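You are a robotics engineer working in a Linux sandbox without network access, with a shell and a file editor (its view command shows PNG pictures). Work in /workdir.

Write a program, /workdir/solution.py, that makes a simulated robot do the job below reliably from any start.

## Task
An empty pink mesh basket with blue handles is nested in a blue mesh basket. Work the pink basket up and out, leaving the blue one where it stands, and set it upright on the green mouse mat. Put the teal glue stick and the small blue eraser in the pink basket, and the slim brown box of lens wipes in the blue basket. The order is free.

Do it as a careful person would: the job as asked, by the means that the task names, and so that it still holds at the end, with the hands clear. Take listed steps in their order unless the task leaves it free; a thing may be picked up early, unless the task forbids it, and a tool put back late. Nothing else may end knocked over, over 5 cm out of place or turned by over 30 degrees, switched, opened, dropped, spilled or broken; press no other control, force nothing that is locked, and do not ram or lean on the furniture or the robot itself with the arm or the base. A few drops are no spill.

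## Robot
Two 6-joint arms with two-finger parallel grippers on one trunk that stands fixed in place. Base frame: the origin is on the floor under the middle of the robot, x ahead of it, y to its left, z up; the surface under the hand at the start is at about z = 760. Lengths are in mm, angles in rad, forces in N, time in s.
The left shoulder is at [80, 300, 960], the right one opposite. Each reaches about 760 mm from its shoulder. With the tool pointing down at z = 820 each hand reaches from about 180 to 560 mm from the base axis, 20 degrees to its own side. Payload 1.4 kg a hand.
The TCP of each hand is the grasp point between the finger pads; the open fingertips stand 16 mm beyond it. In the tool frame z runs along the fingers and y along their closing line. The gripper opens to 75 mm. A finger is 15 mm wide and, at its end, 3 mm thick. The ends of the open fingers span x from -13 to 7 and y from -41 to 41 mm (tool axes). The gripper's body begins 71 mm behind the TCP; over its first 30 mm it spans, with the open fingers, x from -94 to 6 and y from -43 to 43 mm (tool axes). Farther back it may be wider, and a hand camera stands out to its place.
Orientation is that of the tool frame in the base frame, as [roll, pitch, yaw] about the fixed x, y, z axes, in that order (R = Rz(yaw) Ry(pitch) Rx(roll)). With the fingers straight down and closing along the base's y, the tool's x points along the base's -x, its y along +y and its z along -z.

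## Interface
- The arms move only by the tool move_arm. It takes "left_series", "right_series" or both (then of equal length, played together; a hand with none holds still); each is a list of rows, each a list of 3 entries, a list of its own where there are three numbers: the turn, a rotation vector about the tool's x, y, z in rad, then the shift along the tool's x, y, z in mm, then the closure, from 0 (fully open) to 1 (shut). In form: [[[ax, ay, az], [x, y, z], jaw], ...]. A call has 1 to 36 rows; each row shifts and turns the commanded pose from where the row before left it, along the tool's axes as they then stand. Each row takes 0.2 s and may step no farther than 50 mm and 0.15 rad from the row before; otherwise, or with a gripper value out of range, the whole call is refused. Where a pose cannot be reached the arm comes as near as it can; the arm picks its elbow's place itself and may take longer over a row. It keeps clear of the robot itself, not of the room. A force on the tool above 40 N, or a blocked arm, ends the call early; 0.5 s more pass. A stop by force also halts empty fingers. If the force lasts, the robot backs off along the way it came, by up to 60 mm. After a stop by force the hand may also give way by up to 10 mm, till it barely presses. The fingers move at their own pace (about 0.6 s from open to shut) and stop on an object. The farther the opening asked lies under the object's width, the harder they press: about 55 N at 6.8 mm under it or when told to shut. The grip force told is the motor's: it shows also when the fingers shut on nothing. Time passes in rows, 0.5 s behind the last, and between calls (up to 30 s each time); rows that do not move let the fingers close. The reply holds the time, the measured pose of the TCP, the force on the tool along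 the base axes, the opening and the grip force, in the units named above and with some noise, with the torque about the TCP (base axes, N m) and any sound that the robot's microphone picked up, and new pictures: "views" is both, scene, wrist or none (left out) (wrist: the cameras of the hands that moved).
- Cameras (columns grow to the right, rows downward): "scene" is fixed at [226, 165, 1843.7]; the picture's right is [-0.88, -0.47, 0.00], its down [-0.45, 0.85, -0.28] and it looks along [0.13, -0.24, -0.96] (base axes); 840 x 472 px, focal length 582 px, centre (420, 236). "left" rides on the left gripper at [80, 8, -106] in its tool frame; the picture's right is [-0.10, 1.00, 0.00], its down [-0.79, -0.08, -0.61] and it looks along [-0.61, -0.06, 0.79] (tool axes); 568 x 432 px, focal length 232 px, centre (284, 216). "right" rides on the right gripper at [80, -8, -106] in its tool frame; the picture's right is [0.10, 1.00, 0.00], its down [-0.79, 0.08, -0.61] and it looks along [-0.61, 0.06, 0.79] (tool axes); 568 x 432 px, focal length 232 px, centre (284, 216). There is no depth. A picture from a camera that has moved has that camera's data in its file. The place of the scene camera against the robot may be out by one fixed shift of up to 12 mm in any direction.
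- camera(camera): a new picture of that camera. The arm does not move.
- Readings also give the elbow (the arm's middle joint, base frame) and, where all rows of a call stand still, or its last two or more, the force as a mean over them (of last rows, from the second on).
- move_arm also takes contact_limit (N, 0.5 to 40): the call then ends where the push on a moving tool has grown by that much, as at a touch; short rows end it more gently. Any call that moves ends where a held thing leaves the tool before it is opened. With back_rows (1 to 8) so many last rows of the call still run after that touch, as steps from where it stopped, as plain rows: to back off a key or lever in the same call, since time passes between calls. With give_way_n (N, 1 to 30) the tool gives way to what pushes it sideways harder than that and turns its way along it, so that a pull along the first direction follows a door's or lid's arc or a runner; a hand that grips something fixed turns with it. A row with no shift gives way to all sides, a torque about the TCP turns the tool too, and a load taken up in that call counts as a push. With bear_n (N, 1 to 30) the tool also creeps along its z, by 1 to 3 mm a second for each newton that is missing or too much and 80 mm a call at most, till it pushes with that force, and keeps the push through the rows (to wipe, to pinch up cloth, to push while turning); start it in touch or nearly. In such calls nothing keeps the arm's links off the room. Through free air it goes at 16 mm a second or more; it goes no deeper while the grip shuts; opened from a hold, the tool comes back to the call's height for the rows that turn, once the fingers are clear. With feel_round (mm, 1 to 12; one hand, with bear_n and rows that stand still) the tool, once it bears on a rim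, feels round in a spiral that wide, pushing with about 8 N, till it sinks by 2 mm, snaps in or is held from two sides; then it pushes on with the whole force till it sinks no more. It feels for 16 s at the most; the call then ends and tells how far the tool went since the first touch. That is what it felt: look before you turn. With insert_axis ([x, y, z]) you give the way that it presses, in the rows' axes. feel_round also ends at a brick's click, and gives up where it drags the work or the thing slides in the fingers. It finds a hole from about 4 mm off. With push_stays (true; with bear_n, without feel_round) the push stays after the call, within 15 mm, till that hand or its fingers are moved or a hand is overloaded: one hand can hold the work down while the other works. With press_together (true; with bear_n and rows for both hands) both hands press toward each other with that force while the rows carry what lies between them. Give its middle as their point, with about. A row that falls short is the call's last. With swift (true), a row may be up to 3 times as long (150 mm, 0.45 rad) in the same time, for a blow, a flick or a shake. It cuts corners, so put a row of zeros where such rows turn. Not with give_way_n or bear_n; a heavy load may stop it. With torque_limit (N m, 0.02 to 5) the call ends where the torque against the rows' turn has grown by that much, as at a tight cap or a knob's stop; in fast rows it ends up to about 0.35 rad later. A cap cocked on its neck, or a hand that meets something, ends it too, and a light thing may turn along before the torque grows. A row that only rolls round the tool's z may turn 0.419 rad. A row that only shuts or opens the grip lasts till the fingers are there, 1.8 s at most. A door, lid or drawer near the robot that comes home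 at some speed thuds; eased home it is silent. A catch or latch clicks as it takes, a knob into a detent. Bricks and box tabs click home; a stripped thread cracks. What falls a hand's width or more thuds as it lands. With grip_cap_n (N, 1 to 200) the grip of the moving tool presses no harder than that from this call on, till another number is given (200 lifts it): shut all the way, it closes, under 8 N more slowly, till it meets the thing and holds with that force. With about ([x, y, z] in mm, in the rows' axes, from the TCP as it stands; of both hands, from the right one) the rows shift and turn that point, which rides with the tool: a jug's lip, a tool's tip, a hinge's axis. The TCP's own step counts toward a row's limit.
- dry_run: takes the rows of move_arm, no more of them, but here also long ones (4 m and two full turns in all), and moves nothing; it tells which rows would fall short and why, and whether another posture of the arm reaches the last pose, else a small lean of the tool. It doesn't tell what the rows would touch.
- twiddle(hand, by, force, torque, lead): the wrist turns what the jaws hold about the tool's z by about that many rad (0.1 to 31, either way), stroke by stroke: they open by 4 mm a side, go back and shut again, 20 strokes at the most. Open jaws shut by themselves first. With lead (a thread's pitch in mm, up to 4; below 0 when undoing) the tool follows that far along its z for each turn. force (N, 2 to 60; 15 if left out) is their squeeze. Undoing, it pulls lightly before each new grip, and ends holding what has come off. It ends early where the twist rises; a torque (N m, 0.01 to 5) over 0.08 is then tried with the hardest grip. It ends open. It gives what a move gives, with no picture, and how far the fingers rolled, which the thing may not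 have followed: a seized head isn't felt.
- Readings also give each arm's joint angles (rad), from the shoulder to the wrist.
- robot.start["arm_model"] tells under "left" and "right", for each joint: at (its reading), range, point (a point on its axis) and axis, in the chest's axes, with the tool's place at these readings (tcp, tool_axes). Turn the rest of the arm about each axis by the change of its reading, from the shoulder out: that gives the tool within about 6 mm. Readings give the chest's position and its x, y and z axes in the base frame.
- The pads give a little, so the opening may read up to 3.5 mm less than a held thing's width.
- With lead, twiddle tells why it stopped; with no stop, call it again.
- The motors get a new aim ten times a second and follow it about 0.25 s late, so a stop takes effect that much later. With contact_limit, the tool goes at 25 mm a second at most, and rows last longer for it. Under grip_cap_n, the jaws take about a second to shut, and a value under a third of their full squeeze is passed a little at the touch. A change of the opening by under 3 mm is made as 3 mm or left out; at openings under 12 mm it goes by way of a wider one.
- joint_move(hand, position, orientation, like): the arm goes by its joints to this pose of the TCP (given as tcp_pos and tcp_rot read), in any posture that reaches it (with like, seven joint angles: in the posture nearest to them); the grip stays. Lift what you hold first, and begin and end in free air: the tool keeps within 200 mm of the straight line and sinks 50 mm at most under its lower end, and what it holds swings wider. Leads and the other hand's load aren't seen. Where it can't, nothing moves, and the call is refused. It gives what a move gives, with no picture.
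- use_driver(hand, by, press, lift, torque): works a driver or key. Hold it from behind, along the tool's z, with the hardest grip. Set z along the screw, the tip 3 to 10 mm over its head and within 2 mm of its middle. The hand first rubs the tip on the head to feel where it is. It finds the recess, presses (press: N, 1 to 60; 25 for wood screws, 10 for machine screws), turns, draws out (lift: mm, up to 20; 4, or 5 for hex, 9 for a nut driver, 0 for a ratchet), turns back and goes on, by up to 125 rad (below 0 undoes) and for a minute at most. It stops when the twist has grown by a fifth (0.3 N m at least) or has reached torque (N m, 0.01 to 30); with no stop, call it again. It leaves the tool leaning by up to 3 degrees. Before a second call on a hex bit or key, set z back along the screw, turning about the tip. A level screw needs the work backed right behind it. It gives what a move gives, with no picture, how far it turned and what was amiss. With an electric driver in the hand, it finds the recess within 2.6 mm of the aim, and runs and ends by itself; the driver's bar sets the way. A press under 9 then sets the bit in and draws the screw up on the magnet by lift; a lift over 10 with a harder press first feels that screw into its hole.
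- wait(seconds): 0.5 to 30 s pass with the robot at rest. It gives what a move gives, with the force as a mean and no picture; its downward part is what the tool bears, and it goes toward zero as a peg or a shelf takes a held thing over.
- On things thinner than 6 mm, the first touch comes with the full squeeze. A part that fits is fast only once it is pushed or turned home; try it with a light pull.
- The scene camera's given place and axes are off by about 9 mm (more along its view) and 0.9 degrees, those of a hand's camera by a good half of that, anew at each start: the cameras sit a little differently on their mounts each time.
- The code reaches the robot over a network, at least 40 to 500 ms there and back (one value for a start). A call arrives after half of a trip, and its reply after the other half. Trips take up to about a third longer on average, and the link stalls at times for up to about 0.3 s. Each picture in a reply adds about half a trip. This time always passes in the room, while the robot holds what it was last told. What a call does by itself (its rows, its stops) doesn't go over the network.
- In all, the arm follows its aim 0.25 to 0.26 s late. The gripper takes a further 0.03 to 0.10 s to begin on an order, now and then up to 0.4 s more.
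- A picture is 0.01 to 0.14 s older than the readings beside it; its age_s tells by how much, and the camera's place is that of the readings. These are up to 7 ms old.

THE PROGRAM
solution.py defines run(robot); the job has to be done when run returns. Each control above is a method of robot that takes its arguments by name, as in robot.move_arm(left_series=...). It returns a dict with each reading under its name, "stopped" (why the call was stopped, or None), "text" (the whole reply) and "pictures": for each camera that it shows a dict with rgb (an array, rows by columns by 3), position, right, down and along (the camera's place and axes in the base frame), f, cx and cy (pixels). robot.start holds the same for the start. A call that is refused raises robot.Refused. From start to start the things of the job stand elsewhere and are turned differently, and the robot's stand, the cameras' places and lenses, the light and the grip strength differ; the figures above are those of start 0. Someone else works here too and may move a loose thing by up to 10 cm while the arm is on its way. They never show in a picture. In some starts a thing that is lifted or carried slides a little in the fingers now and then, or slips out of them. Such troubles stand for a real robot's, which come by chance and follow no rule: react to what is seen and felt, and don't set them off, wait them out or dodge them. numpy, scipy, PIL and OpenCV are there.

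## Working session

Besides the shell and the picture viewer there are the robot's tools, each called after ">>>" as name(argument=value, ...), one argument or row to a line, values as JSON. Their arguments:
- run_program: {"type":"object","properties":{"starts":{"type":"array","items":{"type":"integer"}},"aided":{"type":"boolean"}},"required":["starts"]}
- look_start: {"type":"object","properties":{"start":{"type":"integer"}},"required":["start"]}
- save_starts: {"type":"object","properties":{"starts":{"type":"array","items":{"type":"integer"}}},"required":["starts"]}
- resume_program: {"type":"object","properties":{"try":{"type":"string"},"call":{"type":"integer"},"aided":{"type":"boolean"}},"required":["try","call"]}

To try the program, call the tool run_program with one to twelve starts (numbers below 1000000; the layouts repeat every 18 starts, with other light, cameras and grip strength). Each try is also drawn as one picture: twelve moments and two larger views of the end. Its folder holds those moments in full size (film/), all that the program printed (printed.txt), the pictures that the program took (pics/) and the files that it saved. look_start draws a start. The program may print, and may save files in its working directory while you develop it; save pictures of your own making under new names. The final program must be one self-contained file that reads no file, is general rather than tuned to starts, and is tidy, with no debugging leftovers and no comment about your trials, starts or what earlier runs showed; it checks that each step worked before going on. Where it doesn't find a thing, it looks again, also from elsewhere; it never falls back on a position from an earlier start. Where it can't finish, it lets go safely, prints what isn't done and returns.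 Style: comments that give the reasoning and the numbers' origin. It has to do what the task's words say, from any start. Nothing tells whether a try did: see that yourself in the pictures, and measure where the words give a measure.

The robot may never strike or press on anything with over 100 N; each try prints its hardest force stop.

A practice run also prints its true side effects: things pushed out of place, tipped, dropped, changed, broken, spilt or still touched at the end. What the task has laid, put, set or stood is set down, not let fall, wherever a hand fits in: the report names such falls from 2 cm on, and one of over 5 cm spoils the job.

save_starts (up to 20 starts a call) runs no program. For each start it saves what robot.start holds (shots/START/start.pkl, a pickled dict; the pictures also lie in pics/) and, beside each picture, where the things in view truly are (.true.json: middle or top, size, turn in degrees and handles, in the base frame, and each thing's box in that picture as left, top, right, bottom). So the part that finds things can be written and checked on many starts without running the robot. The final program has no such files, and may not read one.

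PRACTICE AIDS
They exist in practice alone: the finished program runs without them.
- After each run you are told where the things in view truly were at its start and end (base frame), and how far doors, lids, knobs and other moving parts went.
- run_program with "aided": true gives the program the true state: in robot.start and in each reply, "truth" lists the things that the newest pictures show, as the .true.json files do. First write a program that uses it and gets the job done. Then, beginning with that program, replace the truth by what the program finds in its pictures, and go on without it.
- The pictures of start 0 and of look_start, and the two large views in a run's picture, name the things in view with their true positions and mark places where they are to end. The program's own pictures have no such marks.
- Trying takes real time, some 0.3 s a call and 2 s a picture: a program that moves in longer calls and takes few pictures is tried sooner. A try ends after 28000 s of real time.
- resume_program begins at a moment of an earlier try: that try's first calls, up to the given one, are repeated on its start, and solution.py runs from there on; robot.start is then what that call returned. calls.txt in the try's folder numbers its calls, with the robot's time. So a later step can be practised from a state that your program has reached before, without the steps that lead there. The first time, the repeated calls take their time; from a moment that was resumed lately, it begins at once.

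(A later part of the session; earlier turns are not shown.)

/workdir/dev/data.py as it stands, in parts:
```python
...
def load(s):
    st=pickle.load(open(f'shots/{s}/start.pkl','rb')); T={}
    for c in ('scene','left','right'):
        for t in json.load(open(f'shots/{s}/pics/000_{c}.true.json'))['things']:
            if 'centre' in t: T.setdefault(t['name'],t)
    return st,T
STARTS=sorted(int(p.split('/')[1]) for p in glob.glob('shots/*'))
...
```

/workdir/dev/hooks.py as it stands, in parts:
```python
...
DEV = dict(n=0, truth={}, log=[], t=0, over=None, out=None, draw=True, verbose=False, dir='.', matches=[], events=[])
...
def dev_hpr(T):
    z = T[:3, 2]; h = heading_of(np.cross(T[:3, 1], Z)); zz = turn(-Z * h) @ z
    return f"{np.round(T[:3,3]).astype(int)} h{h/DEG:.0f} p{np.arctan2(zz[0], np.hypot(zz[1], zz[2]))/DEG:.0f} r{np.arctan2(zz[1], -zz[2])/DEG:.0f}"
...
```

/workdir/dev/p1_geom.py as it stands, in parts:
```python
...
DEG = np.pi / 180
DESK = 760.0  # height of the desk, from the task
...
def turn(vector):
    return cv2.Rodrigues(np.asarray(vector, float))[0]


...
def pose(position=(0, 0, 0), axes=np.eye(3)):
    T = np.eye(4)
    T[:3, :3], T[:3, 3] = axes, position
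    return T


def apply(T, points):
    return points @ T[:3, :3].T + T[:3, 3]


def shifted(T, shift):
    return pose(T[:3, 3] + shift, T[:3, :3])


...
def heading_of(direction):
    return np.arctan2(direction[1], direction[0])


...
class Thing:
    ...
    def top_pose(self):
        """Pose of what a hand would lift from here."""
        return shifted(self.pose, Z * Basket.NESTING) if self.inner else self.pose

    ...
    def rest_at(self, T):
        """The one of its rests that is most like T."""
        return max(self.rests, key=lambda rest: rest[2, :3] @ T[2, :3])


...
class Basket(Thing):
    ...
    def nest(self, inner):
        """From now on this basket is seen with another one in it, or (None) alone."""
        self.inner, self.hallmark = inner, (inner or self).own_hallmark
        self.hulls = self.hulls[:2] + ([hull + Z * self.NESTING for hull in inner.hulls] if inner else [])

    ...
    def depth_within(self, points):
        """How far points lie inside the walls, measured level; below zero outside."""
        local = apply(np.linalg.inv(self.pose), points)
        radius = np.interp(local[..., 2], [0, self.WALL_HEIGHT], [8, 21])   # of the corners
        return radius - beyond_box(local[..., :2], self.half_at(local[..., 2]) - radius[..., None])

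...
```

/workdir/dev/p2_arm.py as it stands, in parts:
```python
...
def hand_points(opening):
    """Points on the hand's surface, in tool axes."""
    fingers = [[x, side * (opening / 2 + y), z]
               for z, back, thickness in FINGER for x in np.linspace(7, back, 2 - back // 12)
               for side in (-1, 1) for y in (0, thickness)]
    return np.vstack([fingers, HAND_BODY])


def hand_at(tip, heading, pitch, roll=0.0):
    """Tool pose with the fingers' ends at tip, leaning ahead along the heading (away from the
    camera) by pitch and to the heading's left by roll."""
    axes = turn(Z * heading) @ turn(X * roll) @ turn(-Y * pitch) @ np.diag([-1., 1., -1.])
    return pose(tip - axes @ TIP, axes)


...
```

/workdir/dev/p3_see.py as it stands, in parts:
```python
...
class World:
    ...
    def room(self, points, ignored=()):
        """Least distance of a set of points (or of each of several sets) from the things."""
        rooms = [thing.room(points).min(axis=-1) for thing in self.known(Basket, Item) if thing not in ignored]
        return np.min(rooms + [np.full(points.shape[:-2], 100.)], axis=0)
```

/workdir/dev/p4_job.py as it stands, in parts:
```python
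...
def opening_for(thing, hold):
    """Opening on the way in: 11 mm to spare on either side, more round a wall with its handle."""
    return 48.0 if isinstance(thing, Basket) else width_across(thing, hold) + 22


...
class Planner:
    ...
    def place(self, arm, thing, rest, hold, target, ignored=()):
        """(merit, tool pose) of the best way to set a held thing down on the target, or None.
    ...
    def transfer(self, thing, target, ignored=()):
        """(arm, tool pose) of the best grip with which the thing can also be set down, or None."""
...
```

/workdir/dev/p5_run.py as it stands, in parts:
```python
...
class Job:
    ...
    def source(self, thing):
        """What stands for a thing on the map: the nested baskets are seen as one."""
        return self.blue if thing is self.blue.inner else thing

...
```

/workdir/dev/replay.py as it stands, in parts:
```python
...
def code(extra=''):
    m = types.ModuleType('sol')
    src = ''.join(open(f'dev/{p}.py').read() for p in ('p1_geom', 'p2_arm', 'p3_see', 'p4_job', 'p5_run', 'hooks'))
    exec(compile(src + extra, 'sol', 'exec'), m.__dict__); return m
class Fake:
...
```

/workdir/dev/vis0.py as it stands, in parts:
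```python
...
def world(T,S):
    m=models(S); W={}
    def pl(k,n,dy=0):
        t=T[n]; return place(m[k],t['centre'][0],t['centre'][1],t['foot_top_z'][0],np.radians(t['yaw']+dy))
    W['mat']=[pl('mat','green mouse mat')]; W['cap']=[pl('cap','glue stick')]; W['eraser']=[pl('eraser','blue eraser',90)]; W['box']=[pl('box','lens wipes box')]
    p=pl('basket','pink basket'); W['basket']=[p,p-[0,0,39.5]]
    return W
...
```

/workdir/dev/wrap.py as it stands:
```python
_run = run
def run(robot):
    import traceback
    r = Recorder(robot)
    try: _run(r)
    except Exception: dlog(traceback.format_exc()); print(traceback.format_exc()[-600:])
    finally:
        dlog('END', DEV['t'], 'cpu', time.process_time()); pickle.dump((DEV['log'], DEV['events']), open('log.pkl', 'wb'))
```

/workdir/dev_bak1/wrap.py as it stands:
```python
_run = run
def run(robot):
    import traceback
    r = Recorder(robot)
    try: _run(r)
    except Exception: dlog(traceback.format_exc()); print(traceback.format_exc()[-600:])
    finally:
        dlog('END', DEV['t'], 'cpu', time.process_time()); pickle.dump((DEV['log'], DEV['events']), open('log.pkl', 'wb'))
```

```bash
cd /workdir && cat > dev/t16.py <<'E'
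# planner on the true layouts
from data import load,STARTS
from replay import code,Fake
import numpy as np,sys,time
S=code(); globals().update({k:v for k,v in S.__dict__.items() if not k.startswith('__') and k!='code'})
DEV['dir']='off'
def layout(s):
    st,T=load(s); T={**load(s+18)[1],**T}; job=Job(Fake(st)); mat,blue,pink,box,er,stick=job.world.things
    def at(n,dy=0): t=T[n]; return pose([*t['centre'][:2],DESK],turn(Z*(t['yaw']+dy)*DEG))
    mat.pose=at('green mouse mat'); blue.pose=at('blue basket' if 'blue basket' in T else 'pink basket'); box.pose=at('lens wipes box')@box.rests[0]; er.pose=at('blue eraser',90)@er.rests[0]; stick.pose=at('glue stick')@stick.rests[0]
    return job
if __name__=='__main__':
  for s in (list(map(int,sys.argv[1:])) or range(18)):
    job=layout(s); P,w=job.planner,job.world; line=f'{s:2d}'
    for thing,target in job.goals.items():
        seen=job.source(thing); t0=time.process_time(); p=P.transfer(seen,target)
        if not p: line+=f' | {thing.name} NO PLAN'; continue
        arm,tool=p; T0=seen.top_pose(); hold=np.linalg.inv(tool)@T0
        r1=P.room([tool],hand_points(opening_for(thing,hold)),[seen])[0]
        m,pl=P.place(arm,thing,thing.rest_at(T0),hold,target)
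        r2=P.room([pl],hand_points(opening_for(thing,hold)-8),[thing])[0]; r3=w.room(apply(pl@hold,thing.body),[thing])
        thing.pose=pl@hold; tilt=np.arccos(min(1,np.abs(thing.pose[2,:3]).max()))/DEG
        job.blue.nest(None); hp=lambda T: dev_hpr(T).split('] ')[1].replace(' ','')
        line+=f" | {arm.side[0]} {hp(tool)} {r1:.0f}>{hp(pl).split('p')[0]} {r2:.0f},{r3:.0f} @{','.join(str(int(v)) for v in np.round(apply(np.linalg.inv(target.pose),thing.pose[:3,3])[:2]))}"+(f' t{tilt:.0f}' if tilt>1 else '')
    print(line)
E
python3 - <<'E'
import sys; sys.path.insert(0,'dev')
from t16 import *
job=layout(0); mat,blue,pink,box,er,stick=job.world.things; blue.nest(None); P=job.planner
B=blue.pose@pose(Z*3)@box.rests[0]
print('load depth',blue.depth_within(apply(B,box.body)).min())
for pitch in (15,22,30,38):
  for along in (-20,-10,0,10,20):
    tool=hand_at(B[:3,3]+B[:3,0]*along,heading_of(B[:3,0]),pitch*DEG); h=hand_points(50); tool=shifted(tool,Z*(766-apply(tool,h)[:,2].min()))
    rs=[blue.room(apply(tool,h)+Z*r) for r in (0,25,55)]
    print(pitch,along,[(round(r.min(),1),h[r.argmin()].round().tolist()) for r in rs[:2]])
E
```

```text
load depth 7.405063291139246
15 -20 [(np.float64(2.8), [7.0, -52.0, -45.0]), (np.float64(9.0), [7.0, -52.0, -45.0])]
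15 -10 [(np.float64(2.8), [7.0, -52.0, -45.0]), (np.float64(9.0), [7.0, -52.0, -45.0])]
15 0 [(np.float64(2.8), [7.0, -52.0, -45.0]), (np.float64(9.0), [7.0, -52.0, -45.0])]
15 10 [(np.float64(-2.7), [-85.0, -25.0, -32.0]), (np.float64(9.0), [7.0, -52.0, -45.0])]
15 20 [(np.float64(-2.0), [-75.0, -25.0, -32.0]), (np.float64(5.7), [-63.0, -25.0, -20.0])]
22 -20 [(np.float64(2.3), [7.0, -52.0, -45.0]), (np.float64(7.6), [7.0, -52.0, -45.0])]
22 -10 [(np.float64(2.3), [7.0, -52.0, -45.0]), (np.float64(7.6), [7.0, -52.0, -45.0])]
22 0 [(np.float64(2.3), [7.0, -52.0, -45.0]), (np.float64(7.6), [7.0, -52.0, -45.0])]
22 10 [(np.float64(2.3), [7.0, -52.0, -45.0]), (np.float64(7.6), [7.0, -52.0, -45.0])]
22 20 [(np.float64(0.1), [-85.0, -25.0, -32.0]), (np.float64(7.6), [7.0, -52.0, -45.0])]
30 -20 [(np.float64(1.5), [7.0, -52.0, -45.0]), (np.float64(6.2), [7.0, -52.0, -45.0])]
30 -10 [(np.float64(1.5), [7.0, -52.0, -45.0]), (np.float64(6.2), [7.0, -52.0, -45.0])]
30 0 [(np.float64(1.5), [7.0, -52.0, -45.0]), (np.float64(6.2), [7.0, -52.0, -45.0])]
30 10 [(np.float64(1.5), [7.0, -52.0, -45.0]), (np.float64(6.2), [7.0, -52.0, -45.0])]
30 20 [(np.float64(-0.8), [50.0, -10.0, -99.0]), (np.float64(6.2), [7.0, -52.0, -45.0])]
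38 -20 [(np.float64(-2.6), [7.0, -52.0, -58.0]), (np.float64(5.3), [7.0, -52.0, -58.0])]
38 -10 [(np.float64(0.4), [7.0, -52.0, -45.0]), (np.float64(6.0), [7.0, -52.0, -45.0])]
38 0 [(np.float64(0.4), [7.0, -52.0, -45.0]), (np.float64(6.0), [7.0, -52.0, -45.0])]
38 10 [(np.float64(0.4), [7.0, -52.0, -45.0]), (np.float64(6.0), [7.0, -52.0, -45.0])]
38 20 [(np.float64(-0.1), [40.0, -10.0, -99.0]), (np.float64(6.0), [7.0, -52.0, -45.0])]
```

```bash
cd /workdir && wc -l dev/p*.py dev/hooks.py dev/wrap.py && cat dev/build.sh
```

```text
  215 dev/p1_geom.py
  218 dev/p2_arm.py
  392 dev/p3_see.py
  139 dev/p4_job.py
  240 dev/p5_run.py
   71 dev/hooks.py
    8 dev/wrap.py
 1283 total
#!/bin/bash
# build.sh dev|extra|final
cd /workdir
if [ "$1" = final ]; then
  cat dev/p1_geom.py dev/p2_arm.py dev/p3_see.py dev/p4_job.py dev/p5_run.py | grep -v '#DEV' > solution.py
else
  cat dev/p1_geom.py dev/p2_arm.py dev/p3_see.py dev/p4_job.py dev/p5_run.py dev/hooks.py dev/wrap.py $2 > solution.py
  [ "$1" = extra ] && echo "DEV['extra'] = True" >> solution.py
fi
python3 -c "import ast;ast.parse(open('solution.py').read())" && wc -l solution.py
```

```bash
cd /workdir && cat dev/p1_geom.py
```

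```text
"""Lift the pink basket out of the blue one, set it on the mat, and sort three things into the two.

The scene camera gives a first map. The hands sit degrees off their readings, so every picture of a
hand's camera is used twice: the outlines of the things correct the map, and they correct the arm's
joint readings (a Kalman filter holds both). Grips and places are chosen by reach and by the room
that they leave round the hand. Every step is checked, and is done again from a new look if it failed.

Lengths are in mm and angles in rad; a pose is a 4 x 4 matrix in the base frame.
"""
from collections import Counter
from itertools import product

import cv2
import numpy as np
from scipy.linalg import block_diag
from scipy.ndimage import map_coordinates
from scipy.spatial.transform import Rotation

X, Y, Z = np.eye(3)
DEG = np.pi / 180
DESK = 760.0  # height of the desk, from the task


class Setback(Exception):
    """A step did not work out; the text tells why."""


# ---------------------------------------------------------------- geometry

def turn(vector):
    return cv2.Rodrigues(np.asarray(vector, float))[0]


def turn_of(matrix):
    return Rotation.from_matrix(matrix).as_rotvec()


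def pose(position=(0, 0, 0), axes=np.eye(3)):
    T = np.eye(4)
    T[:3, :3], T[:3, 3] = axes, position
    return T


def apply(T, points):
    return points @ T[:3, :3].T + T[:3, 3]


def shifted(T, shift):
    return pose(T[:3, 3] + shift, T[:3, :3])


def nudged(T, step):
    """T after a step: a shift (three numbers), then a turn about T's own origin (three more)."""
    return pose(T[:3, 3] + step[:3], turn(step[3:]) @ T[:3, :3])


def step_between(A, B):
    return np.r_[B[:3, 3] - A[:3, 3], turn_of(B[:3, :3] @ A[:3, :3].T)]


def distance(A, B):
    return np.linalg.norm(A[:3, 3] - B[:3, 3])


def angle(A, B):
    return np.arccos(np.clip((np.sum(A[:3, :3] * B[:3, :3]) - 1) / 2, -1, 1))


def heading_of(direction):
    return np.arctan2(direction[1], direction[0])


def variances(shift, tilt):
    """Covariance of a step from the standard deviations of its shift and its turn."""
    return np.diag(np.r_[np.ones(3) * shift, np.ones(3) * tilt] ** 2)


def ring(length, width, radius, z):
    """Points round a level rectangle with rounded corners, also along its straight sides."""
    corners = []
    for quarter, (sx, sy) in enumerate([(1, 1), (-1, 1), (-1, -1), (1, -1)]):
        for a in np.linspace(0, 90 * DEG, 6 if radius > 2 else 2) + quarter * 90 * DEG:
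            corners.append([sx * (length / 2 - radius) + radius * np.cos(a),
                            sy * (width / 2 - radius) + radius * np.sin(a), z])
    corners = np.array(corners)
    return np.vstack([np.linspace(a, b, 1 + int(np.linalg.norm(b - a) / 20), endpoint=False)
                      for a, b in zip(corners, np.roll(corners, -1, 0))])


def beyond_box(points, half):
    """Signed distance of points from a box (or a rectangle) about the origin."""
    over = np.abs(points) - half
    return np.linalg.norm(np.maximum(over, 0), axis=-1) + np.minimum(over.max(axis=-1), 0)


# ---------------------------------------------------------------- the things

class Thing:
    """What a thing looks like, how it can lie, and where it is believed to be (pose, or None)."""
    size = None       # along its own x (the longest), y and z
    colour = None     # mask that gives its outline
    hallmark = None   # mask that tells it from the other things
    good_fit = 0.6    # share of its visible outline that a picture has to bear out
    inner = None      # a basket that is nested in it

    def __init__(self, name, hulls, rests):
        self.name = name
        self.hulls = hulls    # convex point sets; together they make its coloured part
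        self.body = np.vstack(hulls)
        self.rests = rests    # poses in which it can lie on a level surface at z = 0
        self.pose = None

    def top_pose(self):
        """Pose of what a hand would lift from here."""
        return shifted(self.pose, Z * Basket.NESTING) if self.inner else self.pose

    def stands(self, T):
        return abs(T[2, 0]) > 0.7

    def lowest(self, T):
        return apply(T, self.body)[:, 2].min()

    def rest_at(self, T):
        """The one of its rests that is most like T."""
        return max(self.rests, key=lambda rest: rest[2, :3] @ T[2, :3])


class Mat(Thing):
    size, colour, hallmark = np.array([250., 199., 2.]), "green", "green"
    FLOOR = 2.0   # height of the face that things stand on

    def __init__(self):
        super().__init__("green mouse mat", [ring(*self.size[:2], 13.5, self.FLOOR)], [pose()])

    def holds(self, T, margin=0):
        return beyond_box(apply(np.linalg.inv(self.pose), T[:3, 3])[:2], self.size[:2] / 2) < -margin


class Basket(Thing):
    """A basket, alone or with another nested in it. The origin is the middle of its underside."""
    # Measured on the baskets: over the folded handles, and between the middles of their 6 mm bars.
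    size, RIM = np.array([166., 128., 85.]), np.array([160., 122.])
    FLOOR, WALL_HEIGHT, NESTING = 3.0, 79.0, 40.0
    colour = "basket"
    good_fit = 0.5   # the desk shows through the slats, which breaks up the outline
    squeeze = 25     # N; holds the basket level by one wall

    def __init__(self, name, hallmark, foot):
        self.foot = np.array(foot)
        walls = np.vstack([ring(*self.foot, 9.3, 0), ring(157.4, 119.4, 20, 76)])
        rim = np.vstack([ring(*self.size[:2] - 2 * inset, 24.7 - inset, z)
                         for inset, z in ((2, 76), (0, 82), (1.5, self.size[2]))])
        super().__init__(name, [walls, rim], [pose()])
        self.hallmark = self.own_hallmark = hallmark
        self.body = np.vstack([self.body] + [ring(*self.foot * share, 1, 0) for share in (0.1, 0.4, 0.7)])

    def nest(self, inner):
        """From now on this basket is seen with another one in it, or (None) alone."""
        self.inner, self.hallmark = inner, (inner or self).own_hallmark
        self.hulls = self.hulls[:2] + ([hull + Z * self.NESTING for hull in inner.hulls] if inner else [])

    def half_at(self, height):
        """Half the length and width between the middles of the sloping walls."""
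        share = np.clip(height / self.WALL_HEIGHT, 0, 1)[..., None]
        return ((1 - share) * (self.foot - 2.5) + share * self.RIM) / 2

    def depth_within(self, points):
        """How far points lie inside the walls, measured level; below zero outside."""
        local = apply(np.linalg.inv(self.pose), points)
        radius = np.interp(local[..., 2], [0, self.WALL_HEIGHT], [8, 21])   # of the corners
        return radius - beyond_box(local[..., :2], self.half_at(local[..., 2]) - radius[..., None])

    def room(self, points):
        """Distance of points from the walls, from within or from without; 3 mm is half the rim's width."""
        above = points[..., 2] - self.pose[2, 3] - self.size[2] + 3
        return np.min([np.hypot(self.depth_within(points - Z * rise), np.maximum(above - rise, 0)) - 3
                       for rise in ([0, self.NESTING] if self.inner else [0])], axis=0)

    def holds(self, T, margin=0):
        return T[2, 3] < self.pose[2, 3] + self.WALL_HEIGHT and self.depth_within(T[:3, 3]) > margin


class Item(Thing):
    """A small thing that the fingers take across its length. The origin is its middle."""

    def __init__(self, name, size, colour, squeeze, shares=False):
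        self.size, self.colour, self.hallmark = np.array(size), colour, colour
        self.squeeze = squeeze   # N
        self.shares = shares     # another thing is to follow it into its basket
        length, width, height = size
        block = np.vstack([ring(length, width, 1, z) for z in (-height / 2, height / 2)])
        super().__init__(name, [block], [pose(Z * height / 2), pose(Z * width / 2, turn(X * 90 * DEG))])

    def room(self, points):
        return beyond_box(apply(np.linalg.inv(self.pose), points), self.size / 2)


class Stick(Item):
    """The glue stick. Only its teal cap, the last 38 mm along its x, stands out from the desk."""

    def __init__(self):
        super().__init__("glue stick", (97., 24., 24.), "teal", 15)
        upright = pose(Z * 48.5, turn(-Y * 90 * DEG))

        def part(*heights):
            return apply(np.linalg.inv(upright), np.vstack([ring(24, 24, 12, z) for z in heights]))

        self.hulls, self.body = [part(59, 96)], part(0, 24, 48, 72, 97)
        self.rests = [upright, pose(Z * 12)]

    def room(self, points):
        local = apply(np.linalg.inv(self.pose), points)
        along, out = local[..., 0], np.hypot(local[..., 1], local[..., 2])
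        return beyond_box(np.stack([along, out], -1), self.size[:2] / 2)
```

```bash
cd /workdir && cat dev/p2_arm.py
```

```text
# ---------------------------------------------------------------- the arms

FULL_OPENING = 75.0
TIP = np.array([0., 0., 16.])   # middle between the fingers' ends, in tool axes
# A finger is a wedge: straight on the camera's side (x = 7), flaring on the other. Rows of tool z,
# x of the back edge and thickness, measured in pictures that one hand took of the other.
FINGER = [(16, -9, 3), (4, -27, 5), (-8, -45, 8), (-20, -63, 14), (-32, -85, 21), (-45, -90, 27),
          (-58, -92, 27), (-70, -92, 27)]
HAND_BODY = np.vstack(
    [ring(100, 100, 1, z) - X * 44 for z in (-72, -86, -100)]             # the rail
    + [ring(70, 70, 35, z) - X * 44 for z in (-120, -150, -180)]          # the motor
    + [ring(w, w, w / 2, z) + X * 80 for w, z in ((16, -88), (40, -106))]   # the camera
    + [np.linspace([0, y, -99], [70, y, -99], 8) for y in (-10, 0, 10)])    # its stalk


def hand_points(opening):
    """Points on the hand's surface, in tool axes."""
    fingers = [[x, side * (opening / 2 + y), z]
               for z, back, thickness in FINGER for x in np.linspace(7, back, 2 - back // 12)
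               for side in (-1, 1) for y in (0, thickness)]
    return np.vstack([fingers, HAND_BODY])


def hand_at(tip, heading, pitch, roll=0.0):
    """Tool pose with the fingers' ends at tip, leaning ahead along the heading (away from the
    camera) by pitch and to the heading's left by roll."""
    axes = turn(Z * heading) @ turn(X * roll) @ turn(-Y * pitch) @ np.diag([-1., 1., -1.])
    return pose(tip - axes @ TIP, axes)


def backed(T, length):
    """The tool pose drawn back along the fingers."""
    return shifted(T, -length * T[:3, 2])


class Arm:
    """One arm. Poses and postures that go in and out are true ones, as far as the errors are known."""

    def __init__(self, robot, side):
        self.robot, self.side = robot, side
        start = robot.start
        model = start["arm_model"][side]
        chest = pose(start["chest position"], np.transpose(start["chest axes"]))
        self.joints = [i for i, axis in enumerate(model["axis"]) if any(axis)]
        axes = np.array(model["axis"])[self.joints] @ chest[:3, :3].T
        self.axes = axes / np.linalg.norm(axes, axis=1, keepdims=True)
        self.pivots = apply(chest, np.array(model["point"])[self.joints])
        self.home_q = np.array(model["at"])[self.joints]
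        self.home = chest @ pose(model["tcp"], turn(turn_of(np.transpose(model["tool_axes"]))))
        # Stay 0.08 rad off the stops, and keep the elbow bent (it is straight at a reading of 0.24).
        self.limits = np.array(model["range"])[self.joints] + [0.08, -0.08]
        self.limits[2, 0] = 0.55
        # What the readings get wrong: each joint's zero and its scale, and a step of the tool besides.
        self.errors = np.zeros((3, 6))
        self.offsets, self.scales, self.slack = self.errors
        self.jaw = 0.0
        self.load = None   # the held thing
        self.hold = None   # its pose in tool axes
        self.note(start)
        self.mount = np.linalg.inv(self.read) @ camera_pose(start["pictures"][side])

    def note(self, reply):
        tilt = Rotation.from_euler("xyz", reply[self.side + "_tcp_rot"]).as_matrix()
        self.read = pose(reply[self.side + "_tcp_pos"], tilt)
        self.q = np.array(reply[self.side + "_joint angles"])[self.joints]
        self.opening, self.push = reply[self.side + "_opening"], reply[self.side + "_contact_force"][2]

    def chain(self, q):
        """Tool pose at these joint angles, and the step it takes for a turn of each joint."""
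        T, axes, pivots = np.eye(4), [], []
        for axis, pivot, change in zip(self.axes, self.pivots, q - self.home_q):
            axes.append(T[:3, :3] @ axis)
            pivots.append(apply(T, pivot))
            swing = turn(axis * change)
            T = T @ pose(pivot - swing @ pivot, swing)
        T = T @ self.home
        return T, np.vstack([np.cross(axes, T[:3, 3] - np.array(pivots)).T, np.transpose(axes)])

    def true_angles(self, readings):
        return readings + self.offsets + self.scales * (readings - self.home_q)

    def readings(self, posture):
        return self.home_q + (posture - self.offsets - self.home_q) / (1 + self.scales)

    @property
    def posture(self):
        return self.true_angles(self.q)

    @property
    def tool(self):
        error = step_between(self.chain(self.q)[0], self.chain(self.posture)[0])
        return nudged(self.read, error + self.slack)

    def rates(self):
        """The tool's step for a change of each of the errors."""
        by_joint = self.chain(self.posture)[1]
        return np.c_[by_joint, by_joint * (self.q - self.home_q), np.eye(6)]

    def bearing(self, point):
        return heading_of(point - self.pivots[0])

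    def twist(self, T):
        """How far a tool pose is turned from the direction in which the arm reaches out."""
        return (heading_of(-T[:3, 0]) - self.bearing(T[:3, 3]) + np.pi) % (2 * np.pi) - np.pi

    def strain(self, T):
        """A cost for a tool pose: the nearer arm, with its wrist straight, is the steadier one."""
        return abs(self.twist(T)) + np.linalg.norm(T[:2, 3] - self.pivots[0, :2]) / 50

    def solve(self, T):
        """Posture that gives a tool pose (damped least squares), or None."""
        T = nudged(T, -self.slack)
        # Begin with the arm turned to the point and the wrist rolled to the heading.
        q = self.home_q.copy()
        q[0], q[5] = self.bearing(T[:3, 3]) * self.axes[0, 2], self.twist(T) * self.axes[5, 2]
        weight = np.array([1, 1, 1, 200, 200, 200])   # a turn counts like a shift at the wrist's length
        for _ in range(15):
            q = np.clip(q, *self.true_angles(self.limits.T))
            now, rates = self.chain(q)
            miss, rates = step_between(now, T) * weight, rates * weight[:, None]
            if np.linalg.norm(miss) < 0.3:
                return q
            change = np.linalg.solve(rates.T @ rates + 50 * np.eye(6), rates.T @ miss)
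            q = q + change * min(1, 0.4 / np.abs(change).max())
        return None

    def within_reach(self, T, lean=40 * DEG):
        """T, or T with the fingers leaning outward just enough to reach it; None if that fails."""
        outward = turn(Z * self.bearing(T[:3, 3])) @ -Y
        for tilt in np.arange(0, lean + DEG, 4 * DEG):
            leaning = nudged(T, np.r_[0, 0, 0, outward * tilt])
            if self.solve(leaning) is not None:
                return leaning
        return None

    def posture_for(self, T):
        T = self.within_reach(T)
        if T is None:
            raise Setback(f"the {self.side} hand can't reach a place on its way")
        return self.solve(T)

    def command(self, rows, **options):
        reply = self.robot.move_arm(**{self.side + "_series": rows}, **options)
        self.note(reply)
        dev_move(self, rows, options, reply)  #DEV
        return reply["stopped"]

    def play(self, postures, pace):
        """Run through postures at pace mm a row; tell whether the robot stopped early.

        The rows begin where the tool is, not where it was told to be, so a move also takes
        back what the soft joints have left over from the last one."""
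        rows, last = [], self.q
        for q in self.readings(np.array(postures)):
            reach = np.linalg.norm(self.chain((q + last) / 2)[1][:3] @ (q - last))
            count = 1 + int(max(reach / pace, np.abs(q - last).sum() / 0.14))   # a row may turn 0.15
            poses = [self.chain(between)[0] for between in np.linspace(last, q, count + 1)]
            for A, B in zip(poses, poses[1:]):
                step = np.linalg.inv(A) @ B
                rows.append([turn_of(step[:3, :3]).tolist(), step[:3, 3].tolist(), self.jaw])
            last = q
        stopped = any(self.command(rows[i:i + 36]) for i in range(0, len(rows), 36))
        if self.load and not self.grips(self.load, self.hold):
            lost, self.load = self.load, None
            lost.pose = None
            raise Setback(f"the {lost.name} slipped out of the fingers")
        return stopped

    def line(self, T, pace):
        """Move the tool along a straight line; tell whether the robot stopped early."""
        goal = self.within_reach(T)
        start = self.tool
        step = step_between(start, T if goal is None else goal)
        shares = np.linspace(0, 1, 2 + int(np.linalg.norm(step[:3]) / 25))[1:]
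        return self.play([self.posture_for(nudged(start, step * s)) for s in shares], pace)

    def go(self, T, pace=15, within=8):
        """Move straight to T, and correct what friction leaves."""
        for _ in range(3):
            if self.line(T, pace):
                raise Setback(f"the {self.side} hand ran into something")
            if distance(self.tool, T) < within:
                return

    def lower(self, T):
        """Come down slowly to T or to a touch.

        Each stage takes back what friction has left of the last. Friction swings the sideways force
        reading by 20 N and more, but the upward one by 4 N only, so that one tells of a touch. The arm
        is soft, about 0.5 N a mm, so a stage that meets something presses on it lightly."""
        for height in (90, 55, 22, 0, 0, 0):
            stage = shifted(T, Z * height)
            if height and self.tool[2, 3] < stage[2, 3] + 10:
                continue
            if self.line(stage, 6 if height else 4) or self.push > 12 or distance(self.tool, T) < 3:
                return

    def set_jaw(self, opening, **options):
        self.jaw = float(np.clip(1 - opening / FULL_OPENING, 0, 1))
        self.command([[[0, 0, 0], [0, 0, 0], self.jaw]] * 3, **options)

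    def grips(self, thing, hold):
        """Does the opening fit the thing? It may read 3.5 mm less than what is held."""
        if isinstance(thing, Basket):
            return 0.8 < self.opening < 12   # the wall is 2.5 mm thick, the handle 6 mm
        return -6 < self.opening - width_across(thing, hold) < 8

    def points(self):
        """Points on the hand and on what it holds, in tool axes."""
        hand = hand_points(self.opening)
        return np.vstack([hand, apply(self.hold, self.load.body)]) if self.load else hand


def width_across(thing, hold):
    """Width of a thing between the fingers, for its pose in tool axes."""
    return thing.size[np.argmax(np.abs(hold[1, :3]))]
```

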